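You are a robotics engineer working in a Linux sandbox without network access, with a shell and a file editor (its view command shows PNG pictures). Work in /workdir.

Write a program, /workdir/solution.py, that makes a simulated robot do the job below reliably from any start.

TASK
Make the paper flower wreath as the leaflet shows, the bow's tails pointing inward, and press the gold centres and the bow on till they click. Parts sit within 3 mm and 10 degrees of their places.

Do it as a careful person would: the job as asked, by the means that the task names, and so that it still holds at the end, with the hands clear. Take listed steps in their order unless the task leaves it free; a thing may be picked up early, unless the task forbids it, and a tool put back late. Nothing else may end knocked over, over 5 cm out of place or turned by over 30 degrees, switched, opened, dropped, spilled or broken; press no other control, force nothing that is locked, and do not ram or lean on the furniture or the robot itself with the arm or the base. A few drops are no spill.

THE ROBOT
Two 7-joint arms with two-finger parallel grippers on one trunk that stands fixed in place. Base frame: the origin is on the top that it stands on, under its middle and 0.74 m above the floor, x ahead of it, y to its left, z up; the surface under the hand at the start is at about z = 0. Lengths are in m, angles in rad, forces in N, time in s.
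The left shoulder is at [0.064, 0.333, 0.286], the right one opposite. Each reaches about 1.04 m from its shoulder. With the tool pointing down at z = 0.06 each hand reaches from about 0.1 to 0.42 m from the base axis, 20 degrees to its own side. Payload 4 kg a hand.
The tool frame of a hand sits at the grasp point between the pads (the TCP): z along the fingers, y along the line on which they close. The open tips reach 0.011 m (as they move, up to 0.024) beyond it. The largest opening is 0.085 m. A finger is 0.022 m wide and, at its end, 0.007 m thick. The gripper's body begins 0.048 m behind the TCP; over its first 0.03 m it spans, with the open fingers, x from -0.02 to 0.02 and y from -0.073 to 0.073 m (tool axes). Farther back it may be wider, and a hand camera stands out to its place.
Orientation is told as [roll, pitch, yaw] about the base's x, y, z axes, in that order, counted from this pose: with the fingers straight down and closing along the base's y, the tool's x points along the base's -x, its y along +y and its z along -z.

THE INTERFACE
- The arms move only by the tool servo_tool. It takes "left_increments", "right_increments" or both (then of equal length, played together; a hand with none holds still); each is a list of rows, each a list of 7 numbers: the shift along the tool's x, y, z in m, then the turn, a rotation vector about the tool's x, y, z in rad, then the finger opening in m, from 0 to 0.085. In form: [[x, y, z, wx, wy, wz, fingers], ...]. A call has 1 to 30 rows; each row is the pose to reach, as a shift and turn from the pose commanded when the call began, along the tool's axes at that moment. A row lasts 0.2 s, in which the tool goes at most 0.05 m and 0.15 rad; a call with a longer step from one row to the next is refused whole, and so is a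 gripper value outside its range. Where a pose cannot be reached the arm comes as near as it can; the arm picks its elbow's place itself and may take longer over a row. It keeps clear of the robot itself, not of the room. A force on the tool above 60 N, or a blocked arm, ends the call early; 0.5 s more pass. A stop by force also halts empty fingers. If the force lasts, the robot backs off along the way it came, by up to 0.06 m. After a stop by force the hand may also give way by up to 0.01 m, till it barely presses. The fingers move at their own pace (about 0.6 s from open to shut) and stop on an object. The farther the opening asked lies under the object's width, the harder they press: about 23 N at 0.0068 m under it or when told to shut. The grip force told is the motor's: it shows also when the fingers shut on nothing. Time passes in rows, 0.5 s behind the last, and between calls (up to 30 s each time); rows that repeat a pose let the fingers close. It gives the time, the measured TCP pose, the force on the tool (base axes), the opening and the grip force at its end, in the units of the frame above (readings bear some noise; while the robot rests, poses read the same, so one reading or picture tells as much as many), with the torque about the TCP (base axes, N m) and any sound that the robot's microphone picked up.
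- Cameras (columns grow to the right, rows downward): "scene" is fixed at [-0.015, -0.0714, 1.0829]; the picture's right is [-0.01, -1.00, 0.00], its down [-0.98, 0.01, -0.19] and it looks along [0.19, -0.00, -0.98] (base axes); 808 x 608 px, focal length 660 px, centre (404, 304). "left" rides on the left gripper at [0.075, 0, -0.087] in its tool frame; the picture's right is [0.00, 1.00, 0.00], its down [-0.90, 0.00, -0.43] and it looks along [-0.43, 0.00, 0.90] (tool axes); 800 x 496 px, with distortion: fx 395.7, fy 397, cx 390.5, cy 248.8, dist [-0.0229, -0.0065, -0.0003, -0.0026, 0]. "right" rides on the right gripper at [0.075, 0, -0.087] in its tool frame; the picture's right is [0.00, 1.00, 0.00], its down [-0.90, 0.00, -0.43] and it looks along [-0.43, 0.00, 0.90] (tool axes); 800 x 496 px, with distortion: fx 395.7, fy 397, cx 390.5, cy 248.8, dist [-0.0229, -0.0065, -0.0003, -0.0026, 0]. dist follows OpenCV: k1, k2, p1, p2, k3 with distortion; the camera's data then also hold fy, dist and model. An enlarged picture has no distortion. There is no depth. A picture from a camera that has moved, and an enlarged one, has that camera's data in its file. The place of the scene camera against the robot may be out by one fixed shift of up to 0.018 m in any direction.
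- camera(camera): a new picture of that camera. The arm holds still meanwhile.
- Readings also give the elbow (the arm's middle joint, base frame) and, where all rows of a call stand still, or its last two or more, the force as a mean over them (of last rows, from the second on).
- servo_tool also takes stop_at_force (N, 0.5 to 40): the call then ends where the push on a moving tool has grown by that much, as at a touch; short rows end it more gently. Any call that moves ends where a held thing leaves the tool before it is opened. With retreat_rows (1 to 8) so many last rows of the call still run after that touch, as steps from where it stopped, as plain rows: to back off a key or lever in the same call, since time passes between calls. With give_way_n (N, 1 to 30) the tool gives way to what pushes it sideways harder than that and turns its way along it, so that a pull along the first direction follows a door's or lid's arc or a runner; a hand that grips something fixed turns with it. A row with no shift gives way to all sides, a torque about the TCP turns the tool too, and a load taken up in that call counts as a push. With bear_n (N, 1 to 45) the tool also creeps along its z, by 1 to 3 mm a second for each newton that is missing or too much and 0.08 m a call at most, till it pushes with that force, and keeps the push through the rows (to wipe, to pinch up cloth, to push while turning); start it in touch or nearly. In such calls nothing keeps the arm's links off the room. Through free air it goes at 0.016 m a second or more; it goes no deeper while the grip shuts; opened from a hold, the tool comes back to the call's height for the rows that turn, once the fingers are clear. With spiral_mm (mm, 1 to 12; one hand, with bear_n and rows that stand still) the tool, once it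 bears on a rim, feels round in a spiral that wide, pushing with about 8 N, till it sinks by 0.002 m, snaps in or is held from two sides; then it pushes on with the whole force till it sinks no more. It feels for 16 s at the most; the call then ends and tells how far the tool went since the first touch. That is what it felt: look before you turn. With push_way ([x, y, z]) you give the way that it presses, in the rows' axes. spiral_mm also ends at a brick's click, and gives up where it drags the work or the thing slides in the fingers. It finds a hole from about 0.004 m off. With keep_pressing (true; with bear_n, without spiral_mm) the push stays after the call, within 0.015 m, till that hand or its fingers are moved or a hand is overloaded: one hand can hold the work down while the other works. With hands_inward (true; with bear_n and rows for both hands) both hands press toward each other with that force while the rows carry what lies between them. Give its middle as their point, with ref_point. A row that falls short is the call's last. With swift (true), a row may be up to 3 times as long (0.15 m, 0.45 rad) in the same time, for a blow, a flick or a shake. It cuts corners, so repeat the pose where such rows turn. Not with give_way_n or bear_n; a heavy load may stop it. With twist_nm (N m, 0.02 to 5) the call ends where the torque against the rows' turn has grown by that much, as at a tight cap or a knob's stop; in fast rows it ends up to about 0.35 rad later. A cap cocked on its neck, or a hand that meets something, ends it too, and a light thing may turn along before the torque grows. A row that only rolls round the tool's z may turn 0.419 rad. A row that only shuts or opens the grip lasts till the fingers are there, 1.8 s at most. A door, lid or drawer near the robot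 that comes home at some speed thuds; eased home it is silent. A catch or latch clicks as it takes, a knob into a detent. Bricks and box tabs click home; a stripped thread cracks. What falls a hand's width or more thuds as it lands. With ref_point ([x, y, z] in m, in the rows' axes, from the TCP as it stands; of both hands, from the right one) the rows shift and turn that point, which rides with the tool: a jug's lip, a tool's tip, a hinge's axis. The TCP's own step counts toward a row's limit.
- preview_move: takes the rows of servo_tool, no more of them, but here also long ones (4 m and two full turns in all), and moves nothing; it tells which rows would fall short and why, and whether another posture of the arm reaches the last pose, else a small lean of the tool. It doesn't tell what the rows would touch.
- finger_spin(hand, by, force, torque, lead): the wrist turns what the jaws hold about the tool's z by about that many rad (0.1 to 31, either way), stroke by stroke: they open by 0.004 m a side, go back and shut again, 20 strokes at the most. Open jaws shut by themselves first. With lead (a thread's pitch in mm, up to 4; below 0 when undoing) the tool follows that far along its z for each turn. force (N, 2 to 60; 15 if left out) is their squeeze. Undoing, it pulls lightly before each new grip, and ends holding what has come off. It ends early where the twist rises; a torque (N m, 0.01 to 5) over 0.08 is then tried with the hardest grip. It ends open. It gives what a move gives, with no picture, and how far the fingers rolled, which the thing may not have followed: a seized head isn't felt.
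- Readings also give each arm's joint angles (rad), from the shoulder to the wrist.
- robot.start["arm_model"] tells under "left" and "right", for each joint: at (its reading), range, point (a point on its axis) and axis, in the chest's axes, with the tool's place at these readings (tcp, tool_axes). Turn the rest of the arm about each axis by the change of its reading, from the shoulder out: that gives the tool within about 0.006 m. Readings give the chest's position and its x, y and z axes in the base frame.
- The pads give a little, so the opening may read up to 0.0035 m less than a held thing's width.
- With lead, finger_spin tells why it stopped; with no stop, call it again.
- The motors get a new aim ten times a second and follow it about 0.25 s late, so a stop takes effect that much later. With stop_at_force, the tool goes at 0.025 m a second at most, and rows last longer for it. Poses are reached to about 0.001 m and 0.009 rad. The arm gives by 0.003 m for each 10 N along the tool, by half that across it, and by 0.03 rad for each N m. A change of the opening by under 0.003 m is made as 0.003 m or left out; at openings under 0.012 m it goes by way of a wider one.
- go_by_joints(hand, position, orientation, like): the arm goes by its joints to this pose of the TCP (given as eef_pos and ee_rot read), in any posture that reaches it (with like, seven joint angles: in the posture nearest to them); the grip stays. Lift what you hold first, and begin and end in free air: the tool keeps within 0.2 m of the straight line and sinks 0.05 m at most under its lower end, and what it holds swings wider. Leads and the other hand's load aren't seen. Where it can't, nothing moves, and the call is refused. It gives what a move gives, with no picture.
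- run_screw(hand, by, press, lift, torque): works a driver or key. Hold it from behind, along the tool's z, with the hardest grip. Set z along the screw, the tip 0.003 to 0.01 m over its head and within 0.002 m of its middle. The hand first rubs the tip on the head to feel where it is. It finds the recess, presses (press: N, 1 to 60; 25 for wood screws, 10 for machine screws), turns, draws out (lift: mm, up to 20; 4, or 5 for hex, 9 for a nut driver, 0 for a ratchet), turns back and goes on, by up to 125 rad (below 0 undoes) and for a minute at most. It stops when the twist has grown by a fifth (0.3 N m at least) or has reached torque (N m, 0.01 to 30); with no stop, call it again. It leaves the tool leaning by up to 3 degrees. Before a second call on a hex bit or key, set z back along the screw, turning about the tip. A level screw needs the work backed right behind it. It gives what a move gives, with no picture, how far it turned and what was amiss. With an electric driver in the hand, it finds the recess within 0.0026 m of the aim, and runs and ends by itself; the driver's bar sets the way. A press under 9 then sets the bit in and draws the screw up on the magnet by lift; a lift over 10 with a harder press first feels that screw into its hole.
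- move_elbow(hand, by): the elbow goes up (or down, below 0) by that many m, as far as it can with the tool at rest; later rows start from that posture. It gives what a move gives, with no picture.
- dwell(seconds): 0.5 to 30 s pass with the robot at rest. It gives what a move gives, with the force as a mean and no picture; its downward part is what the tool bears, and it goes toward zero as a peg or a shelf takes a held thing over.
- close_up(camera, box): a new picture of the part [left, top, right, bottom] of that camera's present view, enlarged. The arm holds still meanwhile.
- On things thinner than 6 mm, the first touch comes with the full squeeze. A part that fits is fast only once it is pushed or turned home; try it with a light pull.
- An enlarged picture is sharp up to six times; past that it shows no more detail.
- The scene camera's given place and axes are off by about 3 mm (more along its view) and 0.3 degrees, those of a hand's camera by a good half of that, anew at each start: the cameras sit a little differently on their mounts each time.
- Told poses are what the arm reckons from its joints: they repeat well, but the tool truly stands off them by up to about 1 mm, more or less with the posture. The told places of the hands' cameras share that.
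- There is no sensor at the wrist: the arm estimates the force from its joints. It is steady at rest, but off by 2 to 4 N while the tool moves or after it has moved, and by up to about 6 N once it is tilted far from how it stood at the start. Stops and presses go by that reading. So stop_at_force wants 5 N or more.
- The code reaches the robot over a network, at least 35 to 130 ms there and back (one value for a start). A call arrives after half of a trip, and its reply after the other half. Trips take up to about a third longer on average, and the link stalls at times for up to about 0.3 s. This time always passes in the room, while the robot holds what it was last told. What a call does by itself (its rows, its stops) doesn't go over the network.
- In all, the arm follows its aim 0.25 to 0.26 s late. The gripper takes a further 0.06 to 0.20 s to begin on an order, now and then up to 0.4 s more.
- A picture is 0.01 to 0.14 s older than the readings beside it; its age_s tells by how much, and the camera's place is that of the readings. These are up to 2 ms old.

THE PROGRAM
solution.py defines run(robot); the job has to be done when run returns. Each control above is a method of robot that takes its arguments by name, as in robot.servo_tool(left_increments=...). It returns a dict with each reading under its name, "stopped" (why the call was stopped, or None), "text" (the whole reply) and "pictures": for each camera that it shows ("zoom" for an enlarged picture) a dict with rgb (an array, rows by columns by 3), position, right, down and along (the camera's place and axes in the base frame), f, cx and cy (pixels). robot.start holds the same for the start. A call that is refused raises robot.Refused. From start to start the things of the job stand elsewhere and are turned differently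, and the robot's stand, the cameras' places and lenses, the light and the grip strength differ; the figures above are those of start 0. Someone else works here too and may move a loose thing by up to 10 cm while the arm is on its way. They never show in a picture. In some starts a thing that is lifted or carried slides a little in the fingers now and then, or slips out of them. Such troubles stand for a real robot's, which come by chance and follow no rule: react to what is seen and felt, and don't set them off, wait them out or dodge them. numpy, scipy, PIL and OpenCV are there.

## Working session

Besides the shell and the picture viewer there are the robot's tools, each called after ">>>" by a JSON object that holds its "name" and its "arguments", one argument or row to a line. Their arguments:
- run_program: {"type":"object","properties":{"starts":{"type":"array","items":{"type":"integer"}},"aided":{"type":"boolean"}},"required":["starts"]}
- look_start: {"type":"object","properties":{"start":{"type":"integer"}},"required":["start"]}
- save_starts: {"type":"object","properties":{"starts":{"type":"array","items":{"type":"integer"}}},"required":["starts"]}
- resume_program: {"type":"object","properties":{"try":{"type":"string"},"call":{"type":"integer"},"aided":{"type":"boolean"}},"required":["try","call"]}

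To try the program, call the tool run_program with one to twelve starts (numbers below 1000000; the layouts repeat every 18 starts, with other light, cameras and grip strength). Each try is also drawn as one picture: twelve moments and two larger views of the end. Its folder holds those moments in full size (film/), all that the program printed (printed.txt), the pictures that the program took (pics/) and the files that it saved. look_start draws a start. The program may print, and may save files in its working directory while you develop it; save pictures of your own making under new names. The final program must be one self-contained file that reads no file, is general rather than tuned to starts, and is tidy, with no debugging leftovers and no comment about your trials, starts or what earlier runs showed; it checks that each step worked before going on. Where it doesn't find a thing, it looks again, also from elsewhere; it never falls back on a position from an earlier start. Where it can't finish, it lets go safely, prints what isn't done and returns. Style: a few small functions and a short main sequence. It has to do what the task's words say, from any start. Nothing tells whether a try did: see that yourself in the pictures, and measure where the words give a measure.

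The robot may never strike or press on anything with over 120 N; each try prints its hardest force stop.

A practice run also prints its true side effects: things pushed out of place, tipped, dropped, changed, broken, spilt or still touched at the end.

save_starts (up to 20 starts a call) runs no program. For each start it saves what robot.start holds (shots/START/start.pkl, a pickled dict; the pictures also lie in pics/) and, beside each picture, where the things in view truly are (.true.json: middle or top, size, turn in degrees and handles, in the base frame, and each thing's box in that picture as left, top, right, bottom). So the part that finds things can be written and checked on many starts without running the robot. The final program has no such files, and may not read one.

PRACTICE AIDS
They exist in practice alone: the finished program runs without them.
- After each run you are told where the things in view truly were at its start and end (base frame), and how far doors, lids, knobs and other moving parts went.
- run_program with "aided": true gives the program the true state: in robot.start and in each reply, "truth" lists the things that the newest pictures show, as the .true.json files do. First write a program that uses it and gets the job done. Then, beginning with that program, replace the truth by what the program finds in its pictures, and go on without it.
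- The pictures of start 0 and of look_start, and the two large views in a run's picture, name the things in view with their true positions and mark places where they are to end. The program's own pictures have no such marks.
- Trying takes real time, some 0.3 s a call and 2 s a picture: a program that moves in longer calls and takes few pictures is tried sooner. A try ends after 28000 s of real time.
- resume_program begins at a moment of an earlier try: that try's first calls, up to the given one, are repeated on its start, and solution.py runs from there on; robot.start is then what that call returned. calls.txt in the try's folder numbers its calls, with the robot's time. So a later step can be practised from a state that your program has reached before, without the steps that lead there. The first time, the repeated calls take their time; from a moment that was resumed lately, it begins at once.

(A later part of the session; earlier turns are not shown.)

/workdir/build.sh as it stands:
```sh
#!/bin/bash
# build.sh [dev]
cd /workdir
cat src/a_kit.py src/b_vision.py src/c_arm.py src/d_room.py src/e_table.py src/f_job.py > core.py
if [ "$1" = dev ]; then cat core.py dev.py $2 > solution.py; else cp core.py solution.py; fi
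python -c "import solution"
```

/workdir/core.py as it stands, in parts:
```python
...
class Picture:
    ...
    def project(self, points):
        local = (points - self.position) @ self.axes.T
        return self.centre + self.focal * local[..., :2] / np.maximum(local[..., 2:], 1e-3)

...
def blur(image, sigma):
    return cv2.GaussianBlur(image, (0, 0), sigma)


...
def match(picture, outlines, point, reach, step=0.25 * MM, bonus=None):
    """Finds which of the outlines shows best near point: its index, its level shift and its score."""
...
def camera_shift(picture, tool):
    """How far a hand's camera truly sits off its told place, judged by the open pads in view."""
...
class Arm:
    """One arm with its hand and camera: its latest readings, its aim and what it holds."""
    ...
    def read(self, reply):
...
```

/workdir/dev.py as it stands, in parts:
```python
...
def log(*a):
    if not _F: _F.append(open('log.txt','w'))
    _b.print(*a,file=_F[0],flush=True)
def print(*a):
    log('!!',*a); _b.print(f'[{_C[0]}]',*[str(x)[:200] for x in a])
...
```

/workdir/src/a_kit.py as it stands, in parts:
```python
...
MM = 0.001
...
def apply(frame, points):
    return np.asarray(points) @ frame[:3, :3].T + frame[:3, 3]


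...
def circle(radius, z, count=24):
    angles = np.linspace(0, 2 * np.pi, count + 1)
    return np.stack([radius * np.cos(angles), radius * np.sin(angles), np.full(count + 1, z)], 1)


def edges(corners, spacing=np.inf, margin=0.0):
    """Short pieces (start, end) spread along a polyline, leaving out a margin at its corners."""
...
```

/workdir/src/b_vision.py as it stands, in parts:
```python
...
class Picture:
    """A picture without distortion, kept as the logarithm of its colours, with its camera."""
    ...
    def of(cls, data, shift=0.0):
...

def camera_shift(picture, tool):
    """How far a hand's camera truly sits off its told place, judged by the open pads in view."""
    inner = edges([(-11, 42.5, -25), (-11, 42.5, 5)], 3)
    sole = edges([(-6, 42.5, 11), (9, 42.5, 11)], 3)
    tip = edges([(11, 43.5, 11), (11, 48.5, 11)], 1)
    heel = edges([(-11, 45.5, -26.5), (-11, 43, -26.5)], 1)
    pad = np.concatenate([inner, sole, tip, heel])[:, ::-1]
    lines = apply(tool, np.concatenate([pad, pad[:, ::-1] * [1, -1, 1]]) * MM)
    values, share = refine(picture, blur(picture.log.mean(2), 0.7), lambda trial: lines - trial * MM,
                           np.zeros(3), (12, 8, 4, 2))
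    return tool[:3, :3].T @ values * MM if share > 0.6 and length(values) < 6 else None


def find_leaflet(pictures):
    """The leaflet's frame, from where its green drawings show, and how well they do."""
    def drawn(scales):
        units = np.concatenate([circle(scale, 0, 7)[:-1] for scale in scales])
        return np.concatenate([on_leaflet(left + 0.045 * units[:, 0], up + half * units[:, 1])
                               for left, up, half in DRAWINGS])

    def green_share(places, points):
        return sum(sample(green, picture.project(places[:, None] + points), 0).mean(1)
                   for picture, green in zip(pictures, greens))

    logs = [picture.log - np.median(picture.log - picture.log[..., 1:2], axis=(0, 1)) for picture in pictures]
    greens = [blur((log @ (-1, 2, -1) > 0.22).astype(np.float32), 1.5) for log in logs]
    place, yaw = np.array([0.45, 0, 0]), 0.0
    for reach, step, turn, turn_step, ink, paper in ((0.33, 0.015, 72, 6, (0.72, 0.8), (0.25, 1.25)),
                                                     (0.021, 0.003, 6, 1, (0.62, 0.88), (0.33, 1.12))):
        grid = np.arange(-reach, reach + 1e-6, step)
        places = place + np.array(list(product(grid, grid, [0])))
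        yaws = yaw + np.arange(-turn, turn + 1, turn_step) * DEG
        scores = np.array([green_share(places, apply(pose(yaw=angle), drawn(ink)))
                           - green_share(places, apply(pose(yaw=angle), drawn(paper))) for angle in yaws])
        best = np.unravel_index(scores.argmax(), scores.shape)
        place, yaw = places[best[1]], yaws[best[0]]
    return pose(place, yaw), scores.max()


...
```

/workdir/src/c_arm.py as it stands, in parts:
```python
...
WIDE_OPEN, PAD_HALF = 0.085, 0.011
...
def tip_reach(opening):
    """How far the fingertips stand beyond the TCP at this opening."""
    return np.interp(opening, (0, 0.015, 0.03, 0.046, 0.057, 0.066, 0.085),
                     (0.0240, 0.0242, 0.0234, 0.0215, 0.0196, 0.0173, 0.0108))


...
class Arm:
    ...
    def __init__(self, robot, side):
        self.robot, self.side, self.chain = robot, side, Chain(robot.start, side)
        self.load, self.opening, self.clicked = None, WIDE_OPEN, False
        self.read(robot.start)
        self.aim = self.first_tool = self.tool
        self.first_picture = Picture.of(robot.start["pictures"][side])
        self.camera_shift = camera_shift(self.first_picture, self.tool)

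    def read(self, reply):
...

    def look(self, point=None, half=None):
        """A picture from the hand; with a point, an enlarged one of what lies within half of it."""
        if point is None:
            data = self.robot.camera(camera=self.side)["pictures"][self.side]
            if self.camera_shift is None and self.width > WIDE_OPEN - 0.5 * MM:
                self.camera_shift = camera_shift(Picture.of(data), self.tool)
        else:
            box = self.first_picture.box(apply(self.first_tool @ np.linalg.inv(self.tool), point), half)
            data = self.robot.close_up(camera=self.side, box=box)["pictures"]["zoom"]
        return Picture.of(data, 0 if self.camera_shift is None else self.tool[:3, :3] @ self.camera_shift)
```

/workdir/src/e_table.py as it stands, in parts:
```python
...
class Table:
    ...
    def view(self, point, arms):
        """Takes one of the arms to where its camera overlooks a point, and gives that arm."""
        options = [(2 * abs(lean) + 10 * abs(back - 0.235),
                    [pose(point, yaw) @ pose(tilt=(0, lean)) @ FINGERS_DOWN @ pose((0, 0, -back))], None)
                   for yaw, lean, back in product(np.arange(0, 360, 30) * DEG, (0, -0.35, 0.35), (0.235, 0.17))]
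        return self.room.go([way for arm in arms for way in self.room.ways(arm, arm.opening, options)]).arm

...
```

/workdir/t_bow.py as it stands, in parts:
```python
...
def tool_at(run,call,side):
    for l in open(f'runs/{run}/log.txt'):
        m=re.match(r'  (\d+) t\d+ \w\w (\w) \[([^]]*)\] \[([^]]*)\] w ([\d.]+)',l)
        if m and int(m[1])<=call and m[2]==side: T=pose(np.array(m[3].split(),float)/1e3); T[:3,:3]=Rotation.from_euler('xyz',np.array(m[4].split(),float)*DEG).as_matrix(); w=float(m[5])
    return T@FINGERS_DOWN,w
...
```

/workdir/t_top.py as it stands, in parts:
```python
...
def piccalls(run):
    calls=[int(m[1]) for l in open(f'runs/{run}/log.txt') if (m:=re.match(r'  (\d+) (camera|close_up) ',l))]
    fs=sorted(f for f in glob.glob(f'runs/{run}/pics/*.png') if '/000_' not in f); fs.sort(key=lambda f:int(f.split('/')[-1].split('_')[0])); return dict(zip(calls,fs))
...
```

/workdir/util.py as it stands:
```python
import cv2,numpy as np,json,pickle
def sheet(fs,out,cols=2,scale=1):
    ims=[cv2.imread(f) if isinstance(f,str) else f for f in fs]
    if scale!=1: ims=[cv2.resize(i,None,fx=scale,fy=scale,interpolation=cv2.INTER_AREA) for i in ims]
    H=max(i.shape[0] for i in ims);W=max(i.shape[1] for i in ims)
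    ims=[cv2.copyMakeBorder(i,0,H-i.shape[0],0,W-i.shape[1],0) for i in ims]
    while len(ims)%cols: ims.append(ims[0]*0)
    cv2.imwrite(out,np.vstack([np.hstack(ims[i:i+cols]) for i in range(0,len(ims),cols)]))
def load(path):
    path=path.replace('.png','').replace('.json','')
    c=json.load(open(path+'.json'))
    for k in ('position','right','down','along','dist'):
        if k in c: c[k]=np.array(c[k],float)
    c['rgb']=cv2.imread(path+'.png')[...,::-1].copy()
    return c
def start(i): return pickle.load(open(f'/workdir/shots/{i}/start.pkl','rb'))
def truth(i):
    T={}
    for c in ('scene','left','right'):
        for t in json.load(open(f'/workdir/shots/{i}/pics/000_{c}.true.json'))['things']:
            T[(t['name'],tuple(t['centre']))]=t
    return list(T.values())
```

View /workdir/v/a.png

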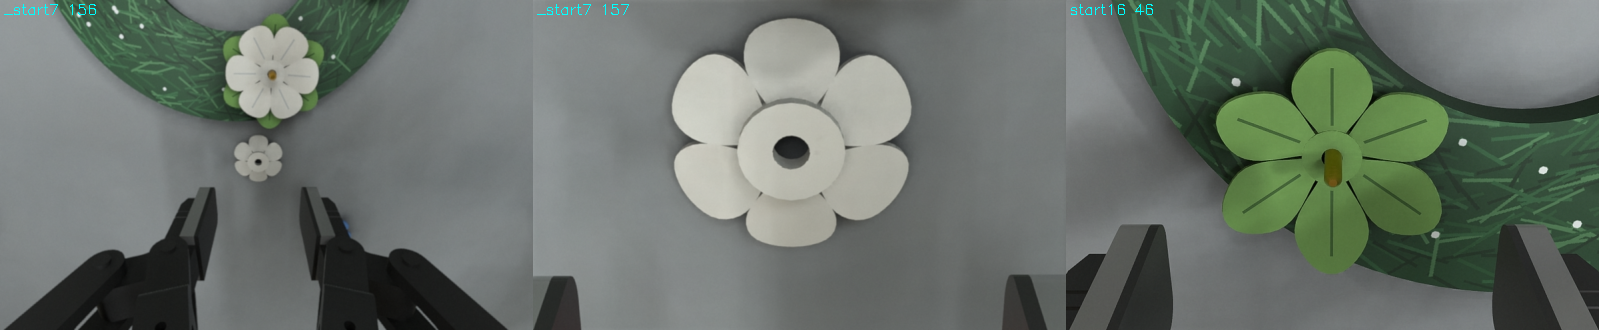

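```bash
cd /workdir && cat > t_cs.py <<'EOF'
from t_bow import *
for i in range(18):
    s=start(i); out=f'{i:2d}'
    class R: start=s
    for side in ('left','right'):
        a=Arm(R,side); zs=[]
        for run in glob.glob(f'runs/01[02]_start{i}'):
            prev=''
            L=open(run+'/log.txt').read().split('\n')
            for k,l in enumerate(L):
                m=re.match(r'    exact \(([^)]*)\).* ([\d.]+)$',l)
                if m and f"'{side}'" in L[k-2] and float(m[2])>0.9:
                    z=float(m[1].split(',')[2])
                    if z<4: zs.append(z)
        out+=f' | {side} {None if a.camera_shift is None else a.camera_shift*1e3} table z {np.median(zs) if zs else 99:.1f} n={len(zs)}'
    print(out)
EOF
python t_cs.py; for f in runs/009_start0 runs/01[02]_*; do echo -n "$f: "; awk '/^  [0-9]+ /{c=$1} /STEP/{k=$3} /slid/{if($2>1.7 && k!~/bow/) printf "%s %s %s %s %s; ", c,k,$2,$4,$8}' $f/log.txt; echo; done | cut -c1-260
```

```text
 0 | left None table z 99.0 n=0 | right [ 0.44 -0.38  0.89] table z 99.0 n=0
 1 | left [-0.02  1.25  0.09] table z -0.4 n=6 | right [ 1.6  -0.09  0.01] table z 0.0 n=6
 2 | left [-2.1  -0.28 -0.08] table z -0.5 n=5 | right [-0.23  0.84  1.9 ] table z -0.5 n=7
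 3 | left [-0.9   2.31 -3.22] table z -0.6 n=6 | right [-1.21  0.72  0.35] table z -0.5 n=8
 4 | left [ 0.85  0.36 -1.18] table z -0.4 n=8 | right [ 1.48  0.6  -2.31] table z -1.5 n=11
 5 | left [-0.64 -0.93  0.07] table z -0.7 n=9 | right [-0.74  0.86  3.01] table z -0.3 n=2
 6 | left [ 0.55  0.38 -2.86] table z -0.5 n=12 | right [-2.62 -1.24  0.04] table z -0.5 n=19
 7 | left [-1.86 -0.82 -1.39] table z 0.3 n=3 | right [-3.82  0.94  0.18] table z -0.4 n=4
 8 | left [-0.41 -0.11 -1.38] table z -0.2 n=11 | right [ 0.09 -0.46  0.13] table z -0.2 n=1
 9 | left [-2.03 -0.52 -0.68] table z -0.4 n=8 | right [-3.13  0.85 -0.44] table z -0.3 n=4
10 | left [-1.41  0.22 -1.42] table z -0.4 n=12 | right [ 1.94 -0.33 -0.94] table z -0.2 n=3
11 | left [-1.94 -0.24 -0.69] table z -0.4 n=11 | right [ 0.34 -0.71 -0.59] table z -0.4 n=3
12 | left [-1.2   0.07 -0.38] table z -0.6 n=8 | right [-0.34 -0.89 -2.59] table z -0.5 n=7
13 | left [-0.47 -0.31  0.45] table z 0.1 n=4 | right [-1.1  -0.25 -0.09] table z -0.4 n=8
14 | left None table z 0.2 n=6 | right [-0.66  0.11  2.89] table z -0.6 n=5
15 | left [-2.29  0.98  1.14] table z 0.1 n=4 | right [-3.62  0.01  3.06] table z -0.2 n=7
16 | left [-0.74 -0.15 -2.01] table z -0.4 n=1 | right [ 1.37 -0.53 -1.5 ] table z -3.4 n=1
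17 | left [ 0.27  1.02 -0.34] table z -0.6 n=7 | right [-0.4   0.3  -0.87] table z 0.6 n=4
runs/009_start0: 
runs/010_start1: 
runs/010_start10: 
runs/010_start2: 
runs/010_start3: 
runs/010_start4: 
runs/010_start6: 
runs/012_start11: 
runs/012_start12: 
runs/012_start13: 
runs/012_start14: 
runs/012_start15: 66 ('leaf', 1.8 (-1.4,-1.1,-24.5) 1.0; 
runs/012_start16: 37 ('leaf', 3.3 (-0.7,0.4,-28.1) 0.7; 
runs/012_start17: 
runs/012_start5: 
runs/012_start6: 
runs/012_start7: 24 ('leaf', 2.2 (-0.2,-1.5,-23.2) 5.7; 
runs/012_start8: 
runs/012_start9: 44 ('leaf', 2.0 (0.2,-0.9,-23.3) 6.0; 64 ('leaf', 2.6 (0.0,-1.2,-22.7) 7.8; 
```

```bash
cd /workdir && cat > t_cs2.py <<'EOF'
from t_bow import *
_rf=refine; last=[]
def refine(view,image,lines_at,start,reaches):
    v,sh=_rf(view,image,lines_at,start,reaches); last[:]=[view,lines_at(v),v,sh]; return v,sh
import t_top; t_top.refine=refine
ims=[]
def show(p,T,tag):
    t_top.camera_shift(p,T); view,lines,v,sh=last; print(tag,T[:3,:3].T@v,round(sh,2))
    im=np.clip((np.exp(p.log)-8)*2,0,255).astype(np.uint8)[...,::-1]; im=cv2.resize(im,None,fx=2,fy=2,interpolation=cv2.INTER_CUBIC)
    for a in view.project(lines[:,0]): cv2.circle(im,tuple(np.round((a*2+.5)*16).astype(int).tolist()),16,(0,255,255),-1,cv2.LINE_AA,4)
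    ims.append(np.hstack([im[520:900,330:600],im[520:900,970:1240]]))
for i,side in ((16,'right'),(4,'right'),(14,'left'),(0,'left'),(17,'right'),(1,'left')):
    s=start(i)
    class R: start=s
    a=Arm(R,side); show(a.first_picture,a.tool,(i,side))
sheet(ims,'v/a.png',3)
EOF
python t_cs2.py
```

```text
(16, 'right') [ 1.37 -0.53 -1.5 ] 0.61
(4, 'right') [ 1.48  0.6  -2.31] 0.77
(14, 'left') [0.62 0.53 0.61] 0.57
(0, 'left') [-1.13 -0.58 -0.16] 0.57
(17, 'right') [-0.4   0.3  -0.87] 0.75
(1, 'left') [-0.02  1.25  0.09] 0.75
```

View /workdir/v/a.png

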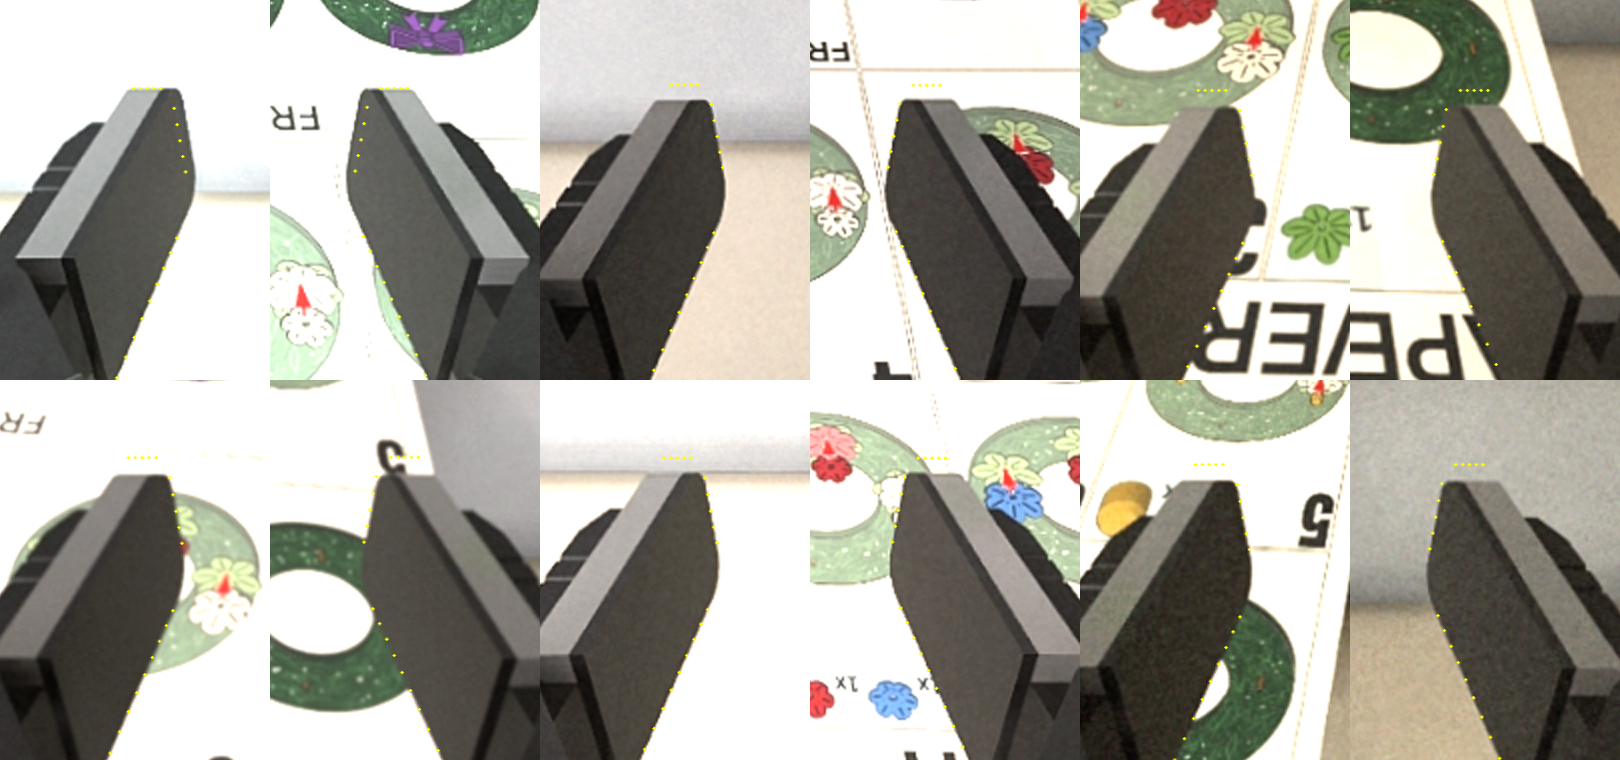

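```bash
cd /workdir && cat > t_cs3.py <<'EOF'
from t_bow import *
D=[]
for i in range(18):
    s=start(i)
    class R: start=s
    for side in ('left','right'):
        a=Arm(R,side); D.append((i,side,a.first_picture,a.tool,blur(a.first_picture.log.mean(2),0.7)))
def groups(t,h):
    return [edges([(-11, 42.5, -25), (-11, 42.5, 5)], 3),edges([(-6, 42.5, 11), (9, 42.5, 11)], 3),edges([(11, 43.5, t), (11, 48.5, t)], 1),edges([(-11, 45.5, h), (-11, 43, h)], 1)]
def lines_of(G,T):
    pad=np.concatenate(G)[:,::-1]; return apply(T,np.concatenate([pad,pad[:,::-1]*[1,-1,1]])*MM)
for t in (11,10,9,8.5,8,7.5,7):
    S=[];V=[]
    for i,side,p,T,im in D:
        L=lines_of(groups(t,-26.5)[:3],T); v,sh=refine(p,im,lambda x:L-x*MM,np.zeros(3),(12,8,4,2)); S.append(sh); V.append(T[:3,:3].T@v)
    print(t,np.mean(S).round(2),np.min(S).round(2),np.mean(V,0),np.std(V,0),V[33],V[9])
i,side,p,T,im=D[35]
L=lines_of(groups(8,-26.5),T); v,sh=refine(p,im,lambda x:L-x*MM,np.zeros(3),(12,8,4,2))
im=np.clip((np.exp(p.log)-8)*2,0,255).astype(np.uint8)[...,::-1]; im=cv2.resize(im,None,fx=3,fy=3,interpolation=cv2.INTER_CUBIC)
for a in p.project((L-v*MM)[:,0]): cv2.circle(im,tuple(np.round((a*3+1)*16).astype(int).tolist()),24,(0,255,255),-1,cv2.LINE_AA,4)
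cv2.imwrite('v/a.png',im[800:,300:1000])
EOF
python t_cs3.py
```

```text
11 0.68 0.5 [-0.62  0.07  2.37] [1.41 0.68 2.37] [ 1.37 -0.53 -1.5 ] [1.53 0.58 1.58]
10 0.7 0.52 [-0.6   0.07  1.51] [1.46 0.71 2.11] [ 1.45 -0.51 -2.71] [1.54 0.58 0.48]
9 0.7 0.28 [-0.56  0.1   0.93] [1.44 0.72 1.83] [ 1.46 -0.53 -3.72] [ 1.58  0.57 -0.62]
8.5 0.73 0.57 [-0.58  0.09  0.58] [1.4  0.73 1.64] [ 1.5  -0.52 -4.32] [ 1.61  0.58 -1.24]
8 0.86 0.6 [-0.56  0.09  0.29] [1.4  0.73 1.67] [ 1.49 -0.53 -4.81] [ 1.65  0.59 -1.81]
7.5 0.89 0.6 [-0.62  0.09  0.05] [1.4  0.73 1.68] [ 1.38 -0.54 -5.06] [ 1.56  0.6  -2.03]
7 0.9 0.62 [-0.69  0.1  -0.16] [1.4  0.73 1.68] [ 1.3  -0.54 -5.31] [ 1.46  0.6  -2.23]
```

View /workdir/v/a.png

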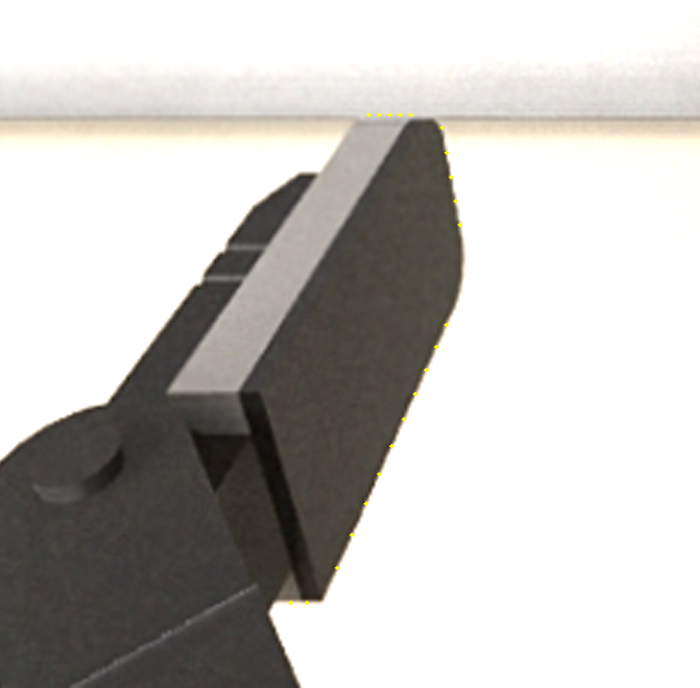

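```bash
cd /workdir && python - <<'EOF'
p='src/b_vision.py'; s=open(p).read()
a=s.index("def camera_shift("); b=s.index("def find_leaflet")
s=s[:a]+'''def camera_shift(picture, tool, opening):
    """How far a hand's camera truly sits off its told place, judged by the pads, and how well they fit."""
    inner, sole = edges([(-11, 0, -36), (-11, 0, -6)], 3), edges([(-6, 0, 0), (7, 0, 0)], 3)
    tip, heel = edges([(11, 1, -3.7), (11, 6, -3.7)], 1), edges([(-11, 3, -37.5), (-11, 0.5, -37.5)], 1)
    pad = np.concatenate([inner, sole, tip, heel])[:, ::-1] * MM + (0, opening / 2, tip_reach(opening))
    lines = apply(tool, np.concatenate([pad, pad[:, ::-1] * [1, -1, 1]]))
    values, share = refine(picture, blur(picture.log.mean(2), 0.7), lambda trial: lines - trial * MM,
                           np.zeros(3), (16, 12, 8, 4, 2))
    return tool[:3, :3].T @ values * MM, share


'''+s[b:]
open(p,'w').write(s)
p='src/c_arm.py'; s=open(p).read()
s=s.replace("        self.camera_shift = camera_shift(self.first_picture, self.tool)\n","        self.camera_shift, self.camera_fit = np.zeros(3), 0.55\n        self.calibrate(self.first_picture)\n")
s=s.replace('''    def look(self, point=None''','''    def calibrate(self, picture):
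        if self.camera_fit < 0.85 and not self.load:
            shift, fit = camera_shift(picture, self.tool, self.width)
            if fit > self.camera_fit:
                self.camera_shift, self.camera_fit = shift, fit

    def look(self, point=None''')
s=s.replace('''            if self.camera_shift is None and self.width > WIDE_OPEN - 0.5 * MM:
                self.camera_shift = camera_shift(Picture.of(data), self.tool)
''','''            self.calibrate(Picture.of(data))
''')
s=s.replace("Picture.of(data, 0 if self.camera_shift is None else self.tool[:3, :3] @ self.camera_shift)","Picture.of(data, self.tool[:3, :3] @ self.camera_shift)")
open(p,'w').write(s)
EOF
./build.sh; cat > t_cs4.py <<'EOF'
from t_bow import *
for i in (0,3,4,6,14,16,17):
    s=start(i)
    class R: start=s
    for side in ('left','right'):
        a=Arm(R,side); out=f'{i} {side[0]} {a.camera_shift*1e3} {a.camera_fit:.2f}'
        for run in glob.glob(f'runs/01[02]_start{i}')[:1]:
            cs=[(c,f) for c,f in piccalls(run).items() if side in f]
            for c,f in cs[::max(1,len(cs)//3)][:4]:
                T,w=tool_at(run,c,side[0]); v,sh=camera_shift(Picture.of(load(f)),T,w/1e3); out+=f' | w{w:.0f} {np.round(v*1e3,1)} {sh:.2f}'
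        print(out)
EOF
python t_cs4.py
```

```text
0 l [-0.83 -0.6  -0.22] 0.74
0 r [ 0.73 -0.37  0.63] 0.88Traceback (most recent call last):
  File "/workdir/t_cs4.py", line 8, in <module>
    cs=[(c,f) for c,f in piccalls(run).items() if side in f]
                         ~~~~~~~~^^^^^
  File "/workdir/t_top.py", line 16, in piccalls
    calls=[int(m[1]) for l in open(f'runs/{run}/log.txt') if (m:=re.match(r'  (\d+) (camera|close_up) ',l))]
                              ~~~~^^^^^^^^^^^^^^^^^^^^^^^
FileNotFoundError: [Errno 2] No such file or directory: 'runs/runs/010_start3/log.txt'
```

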